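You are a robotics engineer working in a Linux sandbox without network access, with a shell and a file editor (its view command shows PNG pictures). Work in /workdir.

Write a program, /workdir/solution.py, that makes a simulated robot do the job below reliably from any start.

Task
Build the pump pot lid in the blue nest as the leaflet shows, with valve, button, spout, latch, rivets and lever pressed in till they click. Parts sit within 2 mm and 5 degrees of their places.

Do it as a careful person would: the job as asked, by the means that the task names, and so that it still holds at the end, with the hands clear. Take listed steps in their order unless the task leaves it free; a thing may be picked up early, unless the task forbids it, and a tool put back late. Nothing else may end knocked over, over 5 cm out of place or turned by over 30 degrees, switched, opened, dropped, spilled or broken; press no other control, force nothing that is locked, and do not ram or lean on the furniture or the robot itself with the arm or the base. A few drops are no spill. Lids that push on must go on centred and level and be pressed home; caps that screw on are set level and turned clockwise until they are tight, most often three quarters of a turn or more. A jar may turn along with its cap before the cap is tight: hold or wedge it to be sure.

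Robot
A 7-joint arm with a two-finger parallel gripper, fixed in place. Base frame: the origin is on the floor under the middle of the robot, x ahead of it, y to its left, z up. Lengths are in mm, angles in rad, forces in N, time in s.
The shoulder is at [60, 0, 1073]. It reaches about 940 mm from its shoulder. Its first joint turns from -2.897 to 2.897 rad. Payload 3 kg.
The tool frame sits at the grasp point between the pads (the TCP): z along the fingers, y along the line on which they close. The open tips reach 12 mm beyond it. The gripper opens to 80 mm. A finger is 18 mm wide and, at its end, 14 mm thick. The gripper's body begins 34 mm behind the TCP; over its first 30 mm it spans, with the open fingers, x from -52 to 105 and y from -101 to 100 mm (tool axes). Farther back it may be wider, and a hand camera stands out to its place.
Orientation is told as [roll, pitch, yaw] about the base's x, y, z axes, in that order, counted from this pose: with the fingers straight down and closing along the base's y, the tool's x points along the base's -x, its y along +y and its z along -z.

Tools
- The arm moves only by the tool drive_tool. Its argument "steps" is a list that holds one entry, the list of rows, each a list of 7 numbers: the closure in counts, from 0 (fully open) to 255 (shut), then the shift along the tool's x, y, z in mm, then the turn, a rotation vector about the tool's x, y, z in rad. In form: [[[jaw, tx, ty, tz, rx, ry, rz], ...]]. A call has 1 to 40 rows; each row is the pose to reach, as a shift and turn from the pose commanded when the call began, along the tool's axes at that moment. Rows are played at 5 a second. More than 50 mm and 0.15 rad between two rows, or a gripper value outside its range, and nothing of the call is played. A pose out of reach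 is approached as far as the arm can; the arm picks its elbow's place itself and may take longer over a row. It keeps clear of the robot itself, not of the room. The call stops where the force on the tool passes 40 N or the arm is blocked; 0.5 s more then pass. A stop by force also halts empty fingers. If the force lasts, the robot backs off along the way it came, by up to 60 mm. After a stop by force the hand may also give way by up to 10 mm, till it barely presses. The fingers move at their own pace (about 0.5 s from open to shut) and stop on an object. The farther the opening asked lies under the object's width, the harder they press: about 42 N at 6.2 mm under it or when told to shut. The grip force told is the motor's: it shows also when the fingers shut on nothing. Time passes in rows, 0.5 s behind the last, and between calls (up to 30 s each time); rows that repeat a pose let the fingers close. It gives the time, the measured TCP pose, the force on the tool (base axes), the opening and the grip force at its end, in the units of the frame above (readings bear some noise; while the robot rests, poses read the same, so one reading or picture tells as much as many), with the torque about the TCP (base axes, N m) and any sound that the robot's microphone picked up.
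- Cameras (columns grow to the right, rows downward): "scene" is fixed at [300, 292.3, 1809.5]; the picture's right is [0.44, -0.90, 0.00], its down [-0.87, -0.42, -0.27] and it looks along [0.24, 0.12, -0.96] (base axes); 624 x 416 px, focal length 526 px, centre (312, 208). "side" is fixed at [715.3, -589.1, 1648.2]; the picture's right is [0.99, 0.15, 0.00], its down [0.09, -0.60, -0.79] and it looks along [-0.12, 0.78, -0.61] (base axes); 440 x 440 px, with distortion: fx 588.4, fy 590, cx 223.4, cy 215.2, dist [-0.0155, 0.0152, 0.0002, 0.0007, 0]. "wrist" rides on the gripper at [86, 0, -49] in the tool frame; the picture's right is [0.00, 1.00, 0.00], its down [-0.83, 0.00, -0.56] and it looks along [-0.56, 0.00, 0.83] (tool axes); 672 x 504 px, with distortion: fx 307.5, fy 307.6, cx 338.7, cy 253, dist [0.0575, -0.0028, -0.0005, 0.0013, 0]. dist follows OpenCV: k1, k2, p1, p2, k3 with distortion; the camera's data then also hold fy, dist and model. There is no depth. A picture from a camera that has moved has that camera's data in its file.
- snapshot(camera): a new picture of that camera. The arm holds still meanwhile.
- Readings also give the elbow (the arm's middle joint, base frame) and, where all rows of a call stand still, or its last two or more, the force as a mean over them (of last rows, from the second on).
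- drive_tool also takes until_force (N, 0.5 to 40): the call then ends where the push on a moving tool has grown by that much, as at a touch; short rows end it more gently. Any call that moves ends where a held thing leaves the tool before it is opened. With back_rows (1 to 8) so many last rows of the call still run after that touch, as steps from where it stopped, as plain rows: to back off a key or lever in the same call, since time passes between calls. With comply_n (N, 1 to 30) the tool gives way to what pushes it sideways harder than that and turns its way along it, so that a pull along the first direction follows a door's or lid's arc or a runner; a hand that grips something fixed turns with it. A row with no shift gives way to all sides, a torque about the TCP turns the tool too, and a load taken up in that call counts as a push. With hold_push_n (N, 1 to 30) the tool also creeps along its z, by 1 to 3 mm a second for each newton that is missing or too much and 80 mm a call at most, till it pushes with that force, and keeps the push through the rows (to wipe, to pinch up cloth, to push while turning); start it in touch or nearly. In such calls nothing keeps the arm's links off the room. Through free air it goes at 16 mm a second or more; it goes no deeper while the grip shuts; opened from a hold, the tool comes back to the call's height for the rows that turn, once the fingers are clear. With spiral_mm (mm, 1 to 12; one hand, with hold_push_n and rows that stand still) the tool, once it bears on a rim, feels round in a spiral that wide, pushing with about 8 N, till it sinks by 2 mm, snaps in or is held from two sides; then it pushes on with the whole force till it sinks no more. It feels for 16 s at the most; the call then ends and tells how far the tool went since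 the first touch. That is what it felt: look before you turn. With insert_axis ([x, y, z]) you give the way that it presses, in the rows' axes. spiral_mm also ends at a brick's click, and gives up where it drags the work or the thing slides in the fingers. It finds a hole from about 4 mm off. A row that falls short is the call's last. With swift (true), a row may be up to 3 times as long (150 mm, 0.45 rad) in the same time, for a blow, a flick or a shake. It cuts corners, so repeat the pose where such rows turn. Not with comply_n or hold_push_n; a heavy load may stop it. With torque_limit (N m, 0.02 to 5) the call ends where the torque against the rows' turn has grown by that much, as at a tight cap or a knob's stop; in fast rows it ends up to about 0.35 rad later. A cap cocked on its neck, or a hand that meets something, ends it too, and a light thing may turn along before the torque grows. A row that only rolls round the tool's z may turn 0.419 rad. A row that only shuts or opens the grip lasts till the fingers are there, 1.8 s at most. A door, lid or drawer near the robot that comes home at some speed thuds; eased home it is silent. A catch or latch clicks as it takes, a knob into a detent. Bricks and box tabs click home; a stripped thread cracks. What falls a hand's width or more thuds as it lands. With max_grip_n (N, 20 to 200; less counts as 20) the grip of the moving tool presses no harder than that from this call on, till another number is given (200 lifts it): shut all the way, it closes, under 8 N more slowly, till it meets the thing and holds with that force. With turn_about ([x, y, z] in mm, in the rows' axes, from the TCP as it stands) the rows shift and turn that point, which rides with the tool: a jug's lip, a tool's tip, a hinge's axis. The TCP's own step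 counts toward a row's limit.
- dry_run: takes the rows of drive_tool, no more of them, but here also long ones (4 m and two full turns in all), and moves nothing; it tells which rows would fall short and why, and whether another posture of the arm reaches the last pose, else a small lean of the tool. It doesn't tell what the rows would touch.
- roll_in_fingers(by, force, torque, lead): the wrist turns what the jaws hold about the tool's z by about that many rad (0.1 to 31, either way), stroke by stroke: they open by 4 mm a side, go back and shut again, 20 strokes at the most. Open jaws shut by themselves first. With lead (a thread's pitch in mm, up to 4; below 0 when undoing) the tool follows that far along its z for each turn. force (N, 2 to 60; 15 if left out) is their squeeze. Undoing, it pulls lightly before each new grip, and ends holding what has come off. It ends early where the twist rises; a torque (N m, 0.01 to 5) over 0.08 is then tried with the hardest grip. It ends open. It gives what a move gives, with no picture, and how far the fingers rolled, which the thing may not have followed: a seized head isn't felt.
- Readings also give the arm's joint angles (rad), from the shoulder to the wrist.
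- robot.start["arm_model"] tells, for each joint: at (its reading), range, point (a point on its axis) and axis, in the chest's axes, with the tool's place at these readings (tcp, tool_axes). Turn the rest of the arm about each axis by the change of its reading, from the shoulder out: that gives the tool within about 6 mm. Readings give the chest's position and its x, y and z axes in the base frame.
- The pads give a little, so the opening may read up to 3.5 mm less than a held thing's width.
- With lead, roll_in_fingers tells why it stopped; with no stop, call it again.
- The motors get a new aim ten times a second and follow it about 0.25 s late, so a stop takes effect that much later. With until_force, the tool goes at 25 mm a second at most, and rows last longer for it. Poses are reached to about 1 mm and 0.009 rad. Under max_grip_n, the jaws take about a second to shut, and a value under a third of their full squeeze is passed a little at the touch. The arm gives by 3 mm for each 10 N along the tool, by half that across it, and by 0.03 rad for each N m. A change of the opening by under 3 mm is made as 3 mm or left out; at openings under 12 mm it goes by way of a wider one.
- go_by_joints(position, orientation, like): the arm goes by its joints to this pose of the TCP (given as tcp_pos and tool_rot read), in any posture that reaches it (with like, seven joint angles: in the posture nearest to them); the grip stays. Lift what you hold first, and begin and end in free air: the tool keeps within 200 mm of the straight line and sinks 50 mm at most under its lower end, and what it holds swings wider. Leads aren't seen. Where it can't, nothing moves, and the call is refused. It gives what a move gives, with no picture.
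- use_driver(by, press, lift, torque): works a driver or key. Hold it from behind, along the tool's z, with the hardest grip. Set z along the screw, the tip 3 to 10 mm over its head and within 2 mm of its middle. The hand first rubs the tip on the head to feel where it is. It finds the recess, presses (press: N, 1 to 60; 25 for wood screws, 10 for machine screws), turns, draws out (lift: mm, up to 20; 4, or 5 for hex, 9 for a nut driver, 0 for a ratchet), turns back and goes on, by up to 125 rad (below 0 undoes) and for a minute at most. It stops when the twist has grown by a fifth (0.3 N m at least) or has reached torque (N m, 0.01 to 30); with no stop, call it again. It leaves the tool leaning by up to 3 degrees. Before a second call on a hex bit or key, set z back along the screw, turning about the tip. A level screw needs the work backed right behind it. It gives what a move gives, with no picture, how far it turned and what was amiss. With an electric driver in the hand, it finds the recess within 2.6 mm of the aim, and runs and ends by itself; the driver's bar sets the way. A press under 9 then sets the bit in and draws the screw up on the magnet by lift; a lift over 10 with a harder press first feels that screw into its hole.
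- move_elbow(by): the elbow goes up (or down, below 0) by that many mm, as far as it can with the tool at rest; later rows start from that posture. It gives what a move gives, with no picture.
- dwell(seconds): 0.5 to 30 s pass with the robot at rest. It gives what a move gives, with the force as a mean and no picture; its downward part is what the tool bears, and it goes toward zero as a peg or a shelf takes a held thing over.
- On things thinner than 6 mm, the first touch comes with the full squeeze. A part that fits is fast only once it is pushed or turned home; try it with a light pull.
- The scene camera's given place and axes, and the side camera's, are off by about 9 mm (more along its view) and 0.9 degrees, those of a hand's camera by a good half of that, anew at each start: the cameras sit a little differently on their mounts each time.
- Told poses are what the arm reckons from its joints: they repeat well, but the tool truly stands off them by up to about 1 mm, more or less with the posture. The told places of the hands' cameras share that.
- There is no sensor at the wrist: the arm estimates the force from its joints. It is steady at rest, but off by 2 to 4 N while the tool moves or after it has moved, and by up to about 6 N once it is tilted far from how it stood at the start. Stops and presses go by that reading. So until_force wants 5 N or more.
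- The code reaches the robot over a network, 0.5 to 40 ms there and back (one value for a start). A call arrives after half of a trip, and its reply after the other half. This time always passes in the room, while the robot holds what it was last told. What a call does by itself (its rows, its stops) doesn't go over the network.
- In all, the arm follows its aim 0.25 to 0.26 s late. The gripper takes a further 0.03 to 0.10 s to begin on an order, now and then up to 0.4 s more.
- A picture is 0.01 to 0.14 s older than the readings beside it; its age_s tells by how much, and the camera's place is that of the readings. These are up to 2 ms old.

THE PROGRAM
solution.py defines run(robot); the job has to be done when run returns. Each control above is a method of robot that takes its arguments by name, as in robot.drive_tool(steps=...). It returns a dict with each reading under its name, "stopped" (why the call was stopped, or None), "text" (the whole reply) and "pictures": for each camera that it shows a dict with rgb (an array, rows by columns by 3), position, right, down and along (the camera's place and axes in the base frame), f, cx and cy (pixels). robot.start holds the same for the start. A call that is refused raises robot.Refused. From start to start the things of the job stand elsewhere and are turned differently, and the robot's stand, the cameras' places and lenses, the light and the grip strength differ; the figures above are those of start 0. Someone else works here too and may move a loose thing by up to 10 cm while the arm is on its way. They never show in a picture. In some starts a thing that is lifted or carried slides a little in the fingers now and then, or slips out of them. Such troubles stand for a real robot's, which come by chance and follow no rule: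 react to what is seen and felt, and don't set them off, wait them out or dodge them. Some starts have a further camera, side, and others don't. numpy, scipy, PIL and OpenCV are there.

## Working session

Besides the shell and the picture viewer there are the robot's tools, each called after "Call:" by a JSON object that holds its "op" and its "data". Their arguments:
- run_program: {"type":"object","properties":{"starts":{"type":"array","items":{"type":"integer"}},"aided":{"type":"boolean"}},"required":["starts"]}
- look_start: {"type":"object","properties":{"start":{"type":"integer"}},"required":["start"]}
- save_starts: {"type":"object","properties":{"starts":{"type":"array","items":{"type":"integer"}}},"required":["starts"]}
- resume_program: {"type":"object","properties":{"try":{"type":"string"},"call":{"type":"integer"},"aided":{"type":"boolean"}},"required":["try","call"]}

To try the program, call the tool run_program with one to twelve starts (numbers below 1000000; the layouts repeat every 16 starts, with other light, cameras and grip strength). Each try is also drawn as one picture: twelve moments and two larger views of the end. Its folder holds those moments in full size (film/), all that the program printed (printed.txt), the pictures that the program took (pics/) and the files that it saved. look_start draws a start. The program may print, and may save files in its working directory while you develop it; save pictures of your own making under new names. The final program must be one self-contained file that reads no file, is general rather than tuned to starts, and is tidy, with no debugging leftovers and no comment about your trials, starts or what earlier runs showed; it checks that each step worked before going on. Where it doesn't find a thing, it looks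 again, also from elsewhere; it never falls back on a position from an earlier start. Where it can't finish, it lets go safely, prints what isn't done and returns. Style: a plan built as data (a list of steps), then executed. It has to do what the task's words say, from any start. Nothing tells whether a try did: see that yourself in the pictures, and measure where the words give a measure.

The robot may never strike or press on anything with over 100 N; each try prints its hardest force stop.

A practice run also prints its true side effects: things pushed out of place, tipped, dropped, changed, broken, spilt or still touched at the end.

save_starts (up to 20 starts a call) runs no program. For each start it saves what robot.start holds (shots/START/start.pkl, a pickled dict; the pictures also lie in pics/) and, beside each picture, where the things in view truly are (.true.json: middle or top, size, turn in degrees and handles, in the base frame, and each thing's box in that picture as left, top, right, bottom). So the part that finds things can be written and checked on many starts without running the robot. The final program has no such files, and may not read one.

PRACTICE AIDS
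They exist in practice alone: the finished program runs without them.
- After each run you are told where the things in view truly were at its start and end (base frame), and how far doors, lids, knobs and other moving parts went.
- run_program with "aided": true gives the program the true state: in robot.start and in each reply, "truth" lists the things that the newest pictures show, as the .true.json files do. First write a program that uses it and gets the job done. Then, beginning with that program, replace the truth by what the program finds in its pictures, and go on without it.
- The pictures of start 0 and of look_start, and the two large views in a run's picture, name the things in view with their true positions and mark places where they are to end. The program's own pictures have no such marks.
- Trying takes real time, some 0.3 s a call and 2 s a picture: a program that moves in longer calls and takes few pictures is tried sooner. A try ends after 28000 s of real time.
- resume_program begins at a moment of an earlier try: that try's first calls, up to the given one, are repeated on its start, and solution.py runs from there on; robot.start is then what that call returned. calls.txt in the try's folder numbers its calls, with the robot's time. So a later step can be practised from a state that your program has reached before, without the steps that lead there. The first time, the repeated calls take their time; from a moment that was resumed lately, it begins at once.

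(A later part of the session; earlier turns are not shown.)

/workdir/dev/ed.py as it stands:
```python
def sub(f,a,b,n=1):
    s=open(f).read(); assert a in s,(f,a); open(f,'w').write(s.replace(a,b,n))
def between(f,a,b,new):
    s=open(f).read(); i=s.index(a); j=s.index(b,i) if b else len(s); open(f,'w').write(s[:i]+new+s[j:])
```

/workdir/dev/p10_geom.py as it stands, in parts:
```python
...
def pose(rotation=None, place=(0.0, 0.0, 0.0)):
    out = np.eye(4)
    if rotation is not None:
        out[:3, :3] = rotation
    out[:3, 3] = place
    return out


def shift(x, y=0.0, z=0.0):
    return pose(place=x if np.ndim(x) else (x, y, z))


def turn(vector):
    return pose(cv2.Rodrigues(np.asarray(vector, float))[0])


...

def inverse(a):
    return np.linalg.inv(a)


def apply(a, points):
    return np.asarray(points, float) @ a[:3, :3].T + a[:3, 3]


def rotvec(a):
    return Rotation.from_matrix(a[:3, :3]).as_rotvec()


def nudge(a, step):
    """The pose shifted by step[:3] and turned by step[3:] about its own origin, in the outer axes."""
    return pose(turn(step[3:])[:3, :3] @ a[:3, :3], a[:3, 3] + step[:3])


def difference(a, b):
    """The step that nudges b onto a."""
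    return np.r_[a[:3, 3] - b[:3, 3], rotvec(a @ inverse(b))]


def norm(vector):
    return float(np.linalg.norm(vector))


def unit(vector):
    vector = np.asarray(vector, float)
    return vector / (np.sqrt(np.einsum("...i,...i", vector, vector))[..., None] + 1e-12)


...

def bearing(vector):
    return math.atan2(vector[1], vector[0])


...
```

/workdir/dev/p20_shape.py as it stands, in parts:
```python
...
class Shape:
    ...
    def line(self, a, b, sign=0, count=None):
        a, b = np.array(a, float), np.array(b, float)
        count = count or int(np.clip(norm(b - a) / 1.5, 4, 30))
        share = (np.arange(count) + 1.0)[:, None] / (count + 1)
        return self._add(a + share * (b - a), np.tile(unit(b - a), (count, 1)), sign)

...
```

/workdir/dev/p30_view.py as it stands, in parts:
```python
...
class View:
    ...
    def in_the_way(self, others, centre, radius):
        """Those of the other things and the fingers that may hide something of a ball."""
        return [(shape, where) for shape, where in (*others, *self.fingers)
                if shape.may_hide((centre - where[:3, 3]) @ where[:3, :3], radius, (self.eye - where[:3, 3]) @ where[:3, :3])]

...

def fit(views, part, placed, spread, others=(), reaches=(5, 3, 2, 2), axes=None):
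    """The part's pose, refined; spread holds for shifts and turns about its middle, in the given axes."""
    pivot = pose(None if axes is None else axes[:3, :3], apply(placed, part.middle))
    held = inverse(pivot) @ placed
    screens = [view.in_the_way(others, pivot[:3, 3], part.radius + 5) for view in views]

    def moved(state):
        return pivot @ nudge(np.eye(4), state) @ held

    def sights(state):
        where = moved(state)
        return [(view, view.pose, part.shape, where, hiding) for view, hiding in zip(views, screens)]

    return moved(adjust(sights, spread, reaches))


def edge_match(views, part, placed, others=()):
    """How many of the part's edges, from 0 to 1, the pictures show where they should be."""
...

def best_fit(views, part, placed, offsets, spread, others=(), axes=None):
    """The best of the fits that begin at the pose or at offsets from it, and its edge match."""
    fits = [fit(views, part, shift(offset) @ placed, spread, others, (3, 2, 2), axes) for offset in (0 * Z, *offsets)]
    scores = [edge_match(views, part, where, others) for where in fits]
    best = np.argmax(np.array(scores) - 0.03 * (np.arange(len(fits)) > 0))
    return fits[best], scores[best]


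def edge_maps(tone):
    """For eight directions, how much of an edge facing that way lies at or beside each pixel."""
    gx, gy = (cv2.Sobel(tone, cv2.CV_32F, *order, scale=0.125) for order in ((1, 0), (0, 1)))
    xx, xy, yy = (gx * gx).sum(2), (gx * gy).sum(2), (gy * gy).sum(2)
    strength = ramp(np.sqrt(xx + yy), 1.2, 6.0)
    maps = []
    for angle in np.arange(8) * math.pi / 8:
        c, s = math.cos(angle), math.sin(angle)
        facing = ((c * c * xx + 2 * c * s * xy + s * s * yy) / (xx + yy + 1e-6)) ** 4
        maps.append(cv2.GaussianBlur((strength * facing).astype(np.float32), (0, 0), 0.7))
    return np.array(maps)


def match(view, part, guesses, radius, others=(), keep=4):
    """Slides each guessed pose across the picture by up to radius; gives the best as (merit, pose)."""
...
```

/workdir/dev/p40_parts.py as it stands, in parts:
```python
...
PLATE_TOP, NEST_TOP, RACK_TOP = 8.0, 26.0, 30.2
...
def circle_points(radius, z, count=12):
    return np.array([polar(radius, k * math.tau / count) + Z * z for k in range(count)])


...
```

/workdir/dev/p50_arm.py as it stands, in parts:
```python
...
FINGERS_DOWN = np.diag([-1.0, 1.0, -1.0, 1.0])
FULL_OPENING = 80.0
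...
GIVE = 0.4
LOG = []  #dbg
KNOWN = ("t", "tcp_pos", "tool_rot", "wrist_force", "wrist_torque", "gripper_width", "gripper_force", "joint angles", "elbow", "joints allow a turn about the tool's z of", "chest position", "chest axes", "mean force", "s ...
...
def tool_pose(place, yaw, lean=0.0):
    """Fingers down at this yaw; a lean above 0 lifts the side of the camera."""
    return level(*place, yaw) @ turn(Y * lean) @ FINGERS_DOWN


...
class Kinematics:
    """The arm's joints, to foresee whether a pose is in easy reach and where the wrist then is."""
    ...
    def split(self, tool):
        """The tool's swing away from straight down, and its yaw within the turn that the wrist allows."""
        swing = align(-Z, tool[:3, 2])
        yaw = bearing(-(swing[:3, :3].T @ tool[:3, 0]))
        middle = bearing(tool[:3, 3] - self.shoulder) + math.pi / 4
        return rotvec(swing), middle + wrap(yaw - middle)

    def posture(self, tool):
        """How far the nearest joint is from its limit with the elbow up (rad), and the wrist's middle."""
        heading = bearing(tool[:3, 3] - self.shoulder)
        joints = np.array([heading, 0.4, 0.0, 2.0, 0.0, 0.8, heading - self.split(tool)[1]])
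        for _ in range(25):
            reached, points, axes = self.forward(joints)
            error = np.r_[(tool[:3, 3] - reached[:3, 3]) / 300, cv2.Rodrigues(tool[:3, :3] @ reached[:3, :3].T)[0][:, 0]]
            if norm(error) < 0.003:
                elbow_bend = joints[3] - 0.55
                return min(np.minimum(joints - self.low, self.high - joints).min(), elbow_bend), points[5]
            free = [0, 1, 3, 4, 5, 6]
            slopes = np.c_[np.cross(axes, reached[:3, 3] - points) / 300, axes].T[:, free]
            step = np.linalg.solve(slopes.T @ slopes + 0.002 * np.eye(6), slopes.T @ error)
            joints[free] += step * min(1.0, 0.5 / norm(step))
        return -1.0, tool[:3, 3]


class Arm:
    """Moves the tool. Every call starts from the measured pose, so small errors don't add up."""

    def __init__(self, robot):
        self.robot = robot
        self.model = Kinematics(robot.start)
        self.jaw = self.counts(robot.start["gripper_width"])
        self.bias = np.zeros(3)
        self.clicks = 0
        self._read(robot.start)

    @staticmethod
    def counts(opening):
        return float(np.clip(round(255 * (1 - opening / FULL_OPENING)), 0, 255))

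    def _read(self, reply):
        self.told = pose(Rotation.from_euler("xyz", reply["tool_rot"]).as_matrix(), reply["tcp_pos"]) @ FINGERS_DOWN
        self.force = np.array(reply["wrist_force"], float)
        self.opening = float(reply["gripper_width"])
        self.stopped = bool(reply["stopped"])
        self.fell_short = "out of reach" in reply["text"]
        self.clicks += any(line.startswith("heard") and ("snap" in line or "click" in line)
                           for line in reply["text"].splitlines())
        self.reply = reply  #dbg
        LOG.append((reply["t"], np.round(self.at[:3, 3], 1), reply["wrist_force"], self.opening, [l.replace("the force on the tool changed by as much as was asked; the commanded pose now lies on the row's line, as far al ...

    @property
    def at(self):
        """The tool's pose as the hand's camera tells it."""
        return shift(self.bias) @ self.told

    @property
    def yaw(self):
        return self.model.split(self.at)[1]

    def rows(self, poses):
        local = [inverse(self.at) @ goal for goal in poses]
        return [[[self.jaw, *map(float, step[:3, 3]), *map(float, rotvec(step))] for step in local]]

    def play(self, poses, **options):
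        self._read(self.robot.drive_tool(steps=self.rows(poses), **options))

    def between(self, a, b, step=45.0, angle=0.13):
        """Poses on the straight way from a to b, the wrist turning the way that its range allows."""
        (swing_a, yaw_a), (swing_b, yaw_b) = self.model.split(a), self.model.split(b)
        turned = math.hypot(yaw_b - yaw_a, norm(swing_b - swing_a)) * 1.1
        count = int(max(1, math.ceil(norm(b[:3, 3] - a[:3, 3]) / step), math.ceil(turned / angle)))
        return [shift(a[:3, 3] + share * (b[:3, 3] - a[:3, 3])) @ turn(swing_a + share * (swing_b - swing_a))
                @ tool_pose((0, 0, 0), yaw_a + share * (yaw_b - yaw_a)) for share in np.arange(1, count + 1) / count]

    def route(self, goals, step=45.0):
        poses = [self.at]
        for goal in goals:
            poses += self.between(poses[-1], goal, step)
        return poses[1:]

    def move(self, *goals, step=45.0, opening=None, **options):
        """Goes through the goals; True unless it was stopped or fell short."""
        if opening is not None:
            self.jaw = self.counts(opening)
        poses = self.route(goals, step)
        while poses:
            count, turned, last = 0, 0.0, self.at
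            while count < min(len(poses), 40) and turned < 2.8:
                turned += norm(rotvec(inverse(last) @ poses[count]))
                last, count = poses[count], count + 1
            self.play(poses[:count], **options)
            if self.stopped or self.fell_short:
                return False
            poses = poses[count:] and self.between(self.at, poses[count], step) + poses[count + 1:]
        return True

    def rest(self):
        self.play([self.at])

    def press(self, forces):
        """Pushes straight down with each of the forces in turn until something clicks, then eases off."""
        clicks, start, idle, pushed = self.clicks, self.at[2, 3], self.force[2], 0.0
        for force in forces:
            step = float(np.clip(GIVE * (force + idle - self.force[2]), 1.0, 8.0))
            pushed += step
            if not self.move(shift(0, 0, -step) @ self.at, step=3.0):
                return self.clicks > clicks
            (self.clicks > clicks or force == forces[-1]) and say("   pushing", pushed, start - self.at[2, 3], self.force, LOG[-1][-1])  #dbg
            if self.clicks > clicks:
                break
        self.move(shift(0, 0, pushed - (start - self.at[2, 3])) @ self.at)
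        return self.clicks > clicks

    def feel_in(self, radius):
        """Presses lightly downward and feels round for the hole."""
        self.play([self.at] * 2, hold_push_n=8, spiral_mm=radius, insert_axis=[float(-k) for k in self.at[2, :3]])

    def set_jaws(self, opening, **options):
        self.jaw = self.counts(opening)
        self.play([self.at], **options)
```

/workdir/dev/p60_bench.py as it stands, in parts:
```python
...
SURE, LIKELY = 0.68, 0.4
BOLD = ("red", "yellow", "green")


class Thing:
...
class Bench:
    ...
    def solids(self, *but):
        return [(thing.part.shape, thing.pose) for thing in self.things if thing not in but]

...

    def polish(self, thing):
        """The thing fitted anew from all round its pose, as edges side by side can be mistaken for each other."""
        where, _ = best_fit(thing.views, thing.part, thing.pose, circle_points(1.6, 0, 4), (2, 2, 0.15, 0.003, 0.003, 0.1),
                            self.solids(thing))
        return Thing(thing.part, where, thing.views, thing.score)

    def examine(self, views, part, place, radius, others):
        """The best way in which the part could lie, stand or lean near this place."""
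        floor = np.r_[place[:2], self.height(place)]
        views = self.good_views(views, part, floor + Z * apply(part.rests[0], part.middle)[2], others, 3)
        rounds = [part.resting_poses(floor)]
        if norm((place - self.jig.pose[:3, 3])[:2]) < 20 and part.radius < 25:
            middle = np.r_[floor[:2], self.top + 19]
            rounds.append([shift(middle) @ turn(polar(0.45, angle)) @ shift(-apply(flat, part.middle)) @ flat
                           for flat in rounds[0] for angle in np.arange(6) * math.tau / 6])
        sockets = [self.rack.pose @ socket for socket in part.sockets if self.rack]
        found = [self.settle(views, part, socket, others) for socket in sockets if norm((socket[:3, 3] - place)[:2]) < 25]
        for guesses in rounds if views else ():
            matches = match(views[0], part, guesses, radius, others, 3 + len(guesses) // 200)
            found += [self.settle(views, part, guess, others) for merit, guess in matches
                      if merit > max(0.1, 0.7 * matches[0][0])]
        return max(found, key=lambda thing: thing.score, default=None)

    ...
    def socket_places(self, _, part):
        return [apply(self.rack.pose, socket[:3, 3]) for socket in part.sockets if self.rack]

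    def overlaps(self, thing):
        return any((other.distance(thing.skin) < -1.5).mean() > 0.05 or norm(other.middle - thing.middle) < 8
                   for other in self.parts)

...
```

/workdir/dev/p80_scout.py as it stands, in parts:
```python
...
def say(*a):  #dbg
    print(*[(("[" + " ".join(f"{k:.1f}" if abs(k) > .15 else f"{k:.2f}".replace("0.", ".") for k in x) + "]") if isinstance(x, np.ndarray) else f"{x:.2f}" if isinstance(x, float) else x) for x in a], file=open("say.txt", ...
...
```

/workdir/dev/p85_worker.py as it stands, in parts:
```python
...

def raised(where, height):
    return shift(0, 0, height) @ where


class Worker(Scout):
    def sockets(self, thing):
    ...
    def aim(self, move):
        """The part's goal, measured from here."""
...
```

View /tmp/a.png

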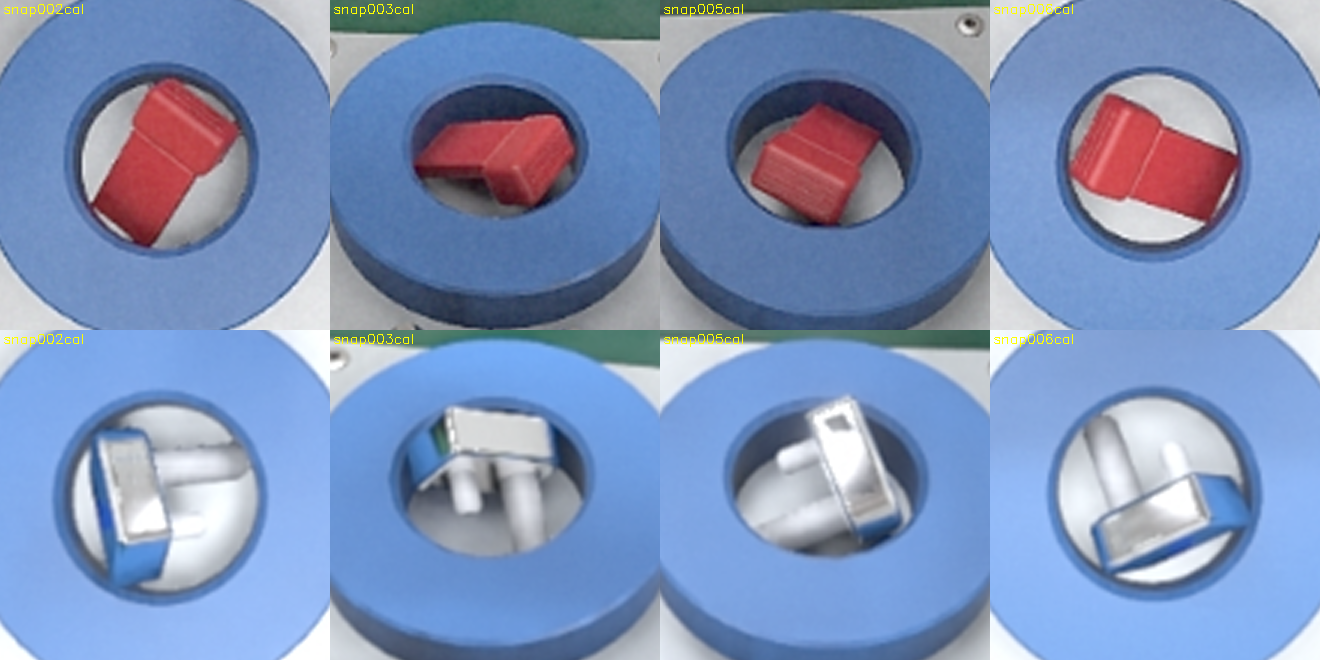

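```bash
cd /workdir/dev; export OMP_NUM_THREADS=1; mkdir -p bak && cp p*.py bak/ && python - <<'E'
from ed import *
f='p50_arm.py'
between(f,'class Arm:',None,'''class Arm:
    """Moves the tool. at is where it is, aim where it was told to be; short moves are reckoned from the aim."""

    def __init__(self, robot):
        self.robot = robot
        self.model = Kinematics(robot.start)
        self.jaw = self.counts(robot.start["gripper_width"])
        self.bias = np.zeros(6)
        self.clicks, self.pops = 0, 0
        self._read(robot.start)
        self.aim = self.at

    @staticmethod
    def counts(opening):
        return float(np.clip(round(255 * (1 - opening / FULL_OPENING)), 0, 255))

    def _read(self, reply):
        self.told = pose(Rotation.from_euler("xyz", reply["tool_rot"]).as_matrix(), reply["tcp_pos"]) @ FINGERS_DOWN
        self.force = np.array(reply["wrist_force"], float)
        self.opening = float(reply["gripper_width"])
        self.stopped = bool(reply["stopped"]) or "out of reach" in reply["text"]
        heard = " ".join(line for line in reply["text"].splitlines() if line.startswith("heard"))
        self.clicks += heard.count("snap") + heard.count("click")
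        self.pops += heard.count("pop")
        self.reply = reply  #dbg
        LOG.append((reply["t"], np.round(self.at[:3, 3], 1), reply["wrist_force"], self.opening, np.round(reply["joint angles"], 2).tolist(), [l.replace("the force on the tool changed by as much as was asked; the commanded pose now lies on the row's line, as far along as the tool got", "touch").split("; the commanded")[0] for l in reply["text"].splitlines() if l.split(":")[0] not in KNOWN]))  #dbg

    @property
    def at(self):
        return nudge(self.told, self.bias)

    @property
    def yaw(self):
        return self.model.split(self.at)[1]

    def learn(self, tool):
        """Takes over the tool's pose from the hand's camera, which tells it more finely."""
        self.bias, self.aim = difference(tool, self.told), tool

    def play(self, poses, **options):
        local = [inverse(self.aim) @ goal for goal in poses]
        rows = [[self.jaw, *map(float, step[:3, 3]), *map(float, rotvec(step))] for step in local]
        self._read(self.robot.drive_tool(steps=[rows], **options))
        far = norm(local[-1][:3, 3]) + 300 * norm(rotvec(local[-1])) > 70
        self.aim = self.at if far or self.stopped or "spiral_mm" in options else poses[-1]

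    def between(self, a, b, step=45.0, angle=0.13):
        """Poses on the straight way from a to b, the wrist turning the way that its range allows."""
        (swing_a, yaw_a), (swing_b, yaw_b) = self.model.split(a), self.model.split(b)
        turned = math.hypot(yaw_b - yaw_a, norm(swing_b - swing_a)) * 1.1
        count = int(max(1, math.ceil(norm(b[:3, 3] - a[:3, 3]) / step), math.ceil(turned / angle)))
        return [shift(a[:3, 3] + share * (b[:3, 3] - a[:3, 3])) @ turn(swing_a + share * (swing_b - swing_a))
                @ tool_pose((0, 0, 0), yaw_a + share * (yaw_b - yaw_a)) for share in np.arange(1, count + 1) / count]

    def move(self, goal, step=45.0, opening=None, **options):
        """Goes straight to the goal; True unless it was stopped or fell short."""
        if opening is not None:
            self.jaw = self.counts(opening)
        while True:
            poses = self.between(self.aim, goal, step)
            count = 40 if norm(rotvec(inverse(self.aim) @ poses[0])) < 0.06 else 20
            self.play(poses[:count], **options)
            if self.stopped or len(poses) <= count:
                return not self.stopped

    def rise(self, height, **options):
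        return self.move(raised(self.aim, height), **options)

    def rest(self):
        self.play([self.aim])

    def lift_elbow(self):
        """Keeps the forearm up and out of the way while the hand leans far."""
        if self.at[2, 2] > -0.85:
            self._read(self.robot.move_elbow(by=200))
            self.aim = self.at

    def press(self, forces):
        """Pushes straight down with each of the forces in turn until something clicks, then eases off."""
        clicks, start, idle = self.clicks, self.aim, self.force[2]
        for force in forces:
            if not self.rise(-np.clip(GIVE * (force + idle - self.force[2]), 1.0, 8.0), step=3.0):
                return
            (self.clicks > clicks or force == forces[-1]) and say("   pushing", start[2, 3] - self.aim[2, 3], start[2, 3] - self.at[2, 3], self.force, LOG[-1][-1])  #dbg
            if self.clicks > clicks:
                break
        self.move(raised(start, self.at[2, 3] - start[2, 3]))

    def feel_in(self, radius):
        """Presses lightly downward and feels round for the hole."""
        self.play([self.aim] * 2, hold_push_n=8, spiral_mm=radius, insert_axis=[float(-k) for k in self.at[2, :3]])

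    def set_jaws(self, opening, **options):
        self.jaw = self.counts(opening)
        self.play([self.aim], **options)
''')
sub(f,'''        """How far the nearest joint is from its limit with the elbow up (rad), and the wrist's middle."""''','''        """How far the nearest joint is from its limit with the elbow up (rad), and points inside the wrist."""''')
sub(f,'''                return min(np.minimum(joints - self.low, self.high - joints).min(), elbow_bend), points[5]''','''                wrist = points[5] + np.array([75 * axes[5], -75 * axes[5], 100 * unit(points[3] - points[5])])
                return min(np.minimum(joints - self.low, self.high - joints).min(), elbow_bend), wrist''')
sub(f,'return -1.0, tool[:3, 3]','return -1.0, tool[None, :3, 3]')
sub('p10_geom.py','def inverse(a):','''def raised(where, height):
    return shift(0, 0, height) @ where


def inverse(a):''')
sub('p10_geom.py','def bearing(vector):','''def tilt(a):
    """The angle between the pose's z and straight up."""
    return math.acos(np.clip(a[2, 2], -1, 1))


def bearing(vector):''')

f='p30_view.py'
between(f,'def fit(','    held = inverse','''def fit(views, part, placed, spread, others=(), reaches=(5, 3, 2, 2), pivot=None):
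    """The part's pose, refined; spread holds for shifts and turns in the pivot's frame, else about its middle."""
    middle = apply(placed, part.middle)
    pivot = shift(middle) if pivot is None else pivot
''')
sub(f,'view.in_the_way(others, pivot[:3, 3], part.radius + 5)','view.in_the_way(others, middle, part.radius + 5)')
between(f,'def best_fit','def edge_maps','''def best_fit(views, part, guesses, spread, others=(), pivot=None):
    """The best of the fits that begin at these guesses, the first being favoured, and its edge match."""
    fits = [fit(views, part, guess, spread, others, (3, 2, 2), pivot) for guess in guesses]
    scores = [edge_match(views, part, where, others) for where in fits]
    best = np.argmax(np.array(scores) - 0.03 * (np.arange(len(fits)) > 0))
    return fits[best], scores[best]


''')

f='p60_bench.py'
between(f,'    def polish','    def examine','''    def polish(self, thing):
        """Fits the thing anew from all round its pose, as edges side by side can be mistaken for each other."""
        guesses = [shift(offset) @ thing.pose for offset in (0 * Z, *circle_points(1.6, 0, 4))]
        thing.pose, _ = best_fit(thing.views, thing.part, guesses, (2, 2, 0.15, 0.003, 0.003, 0.1), self.solids(thing))

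    def poses_in_nest(self, part):
        """The ways in which the part could lean in the nest's bore."""
        poses = []
        for turned in (SOME_TURNS[::6] if part.round else SOME_TURNS):
            skin = apply(turned, part.skin[::3])
            low = skin[skin[:, 2] < skin[:, 2].min() + NEST_TOP - PLATE_TOP]
            (x, y), radius = cv2.minEnclosingCircle(low[:, :2].astype(np.float32))
            if radius < 25:
                poses.append(self.jig.pose @ shift(-x, -y, PLATE_TOP - skin[:, 2].min()) @ turned)
        return poses

''')
between(f,'        if norm((place - self.jig.pose[:3, 3])[:2]) < 20','        sockets = [self.rack','''        if norm((place - self.jig.pose[:3, 3])[:2]) < 20 and part.radius < 30 and floor[2] < self.top + NEST_TOP:
            rounds.append(self.poses_in_nest(part))
''')
sub(f,'''BOLD = ("red", "yellow", "green")
''','''BOLD = ("red", "yellow", "green")
SOME_TURNS = [pose(rotation) for rotation in Rotation.random(2500, 1).as_matrix()]
''')
sub(f,'''    def overlaps(self, thing):''','''    def in_rack(self, thing):
        places = self.socket_places(None, thing.part)
        return tilt(thing.pose) < 0.15 and any(norm(place - thing.pose[:3, 3]) < 3.5 for place in places)

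    def from_nest(self, thing):
        return norm((thing.middle - self.jig.pose[:3, 3])[:2])

    def overlaps(self, thing):''')
E
grep -n "polish\|best_fit\|fell_short\|\.bias\|raised(where, h" p*.py
```

```text
p10_geom.py:37:def raised(where, height):
p30_view.py:234:def best_fit(views, part, guesses, spread, others=(), pivot=None):
p50_arm.py:104:        self.bias = np.zeros(6)
p50_arm.py:126:        return nudge(self.told, self.bias)
p50_arm.py:134:        self.bias, self.aim = difference(tool, self.told), tool
p60_bench.py:144:    def polish(self, thing):
p60_bench.py:147:        thing.pose, _ = best_fit(thing.views, thing.part, guesses, (2, 2, 0.15, 0.003, 0.003, 0.1), self.solids(thing))
p80_scout.py:56:        self.arm.bias = view.tool[:3, 3] - self.arm.told[:3, 3]
p80_scout.py:185:            best = bench.polish(max(filter(None, seen), key=lambda thing: thing.score))
p85_worker.py:15:def raised(where, height):
p85_worker.py:71:        seen, score = best_fit([view], part, guess, [way * length for way in ways for length in SLIDES],
```

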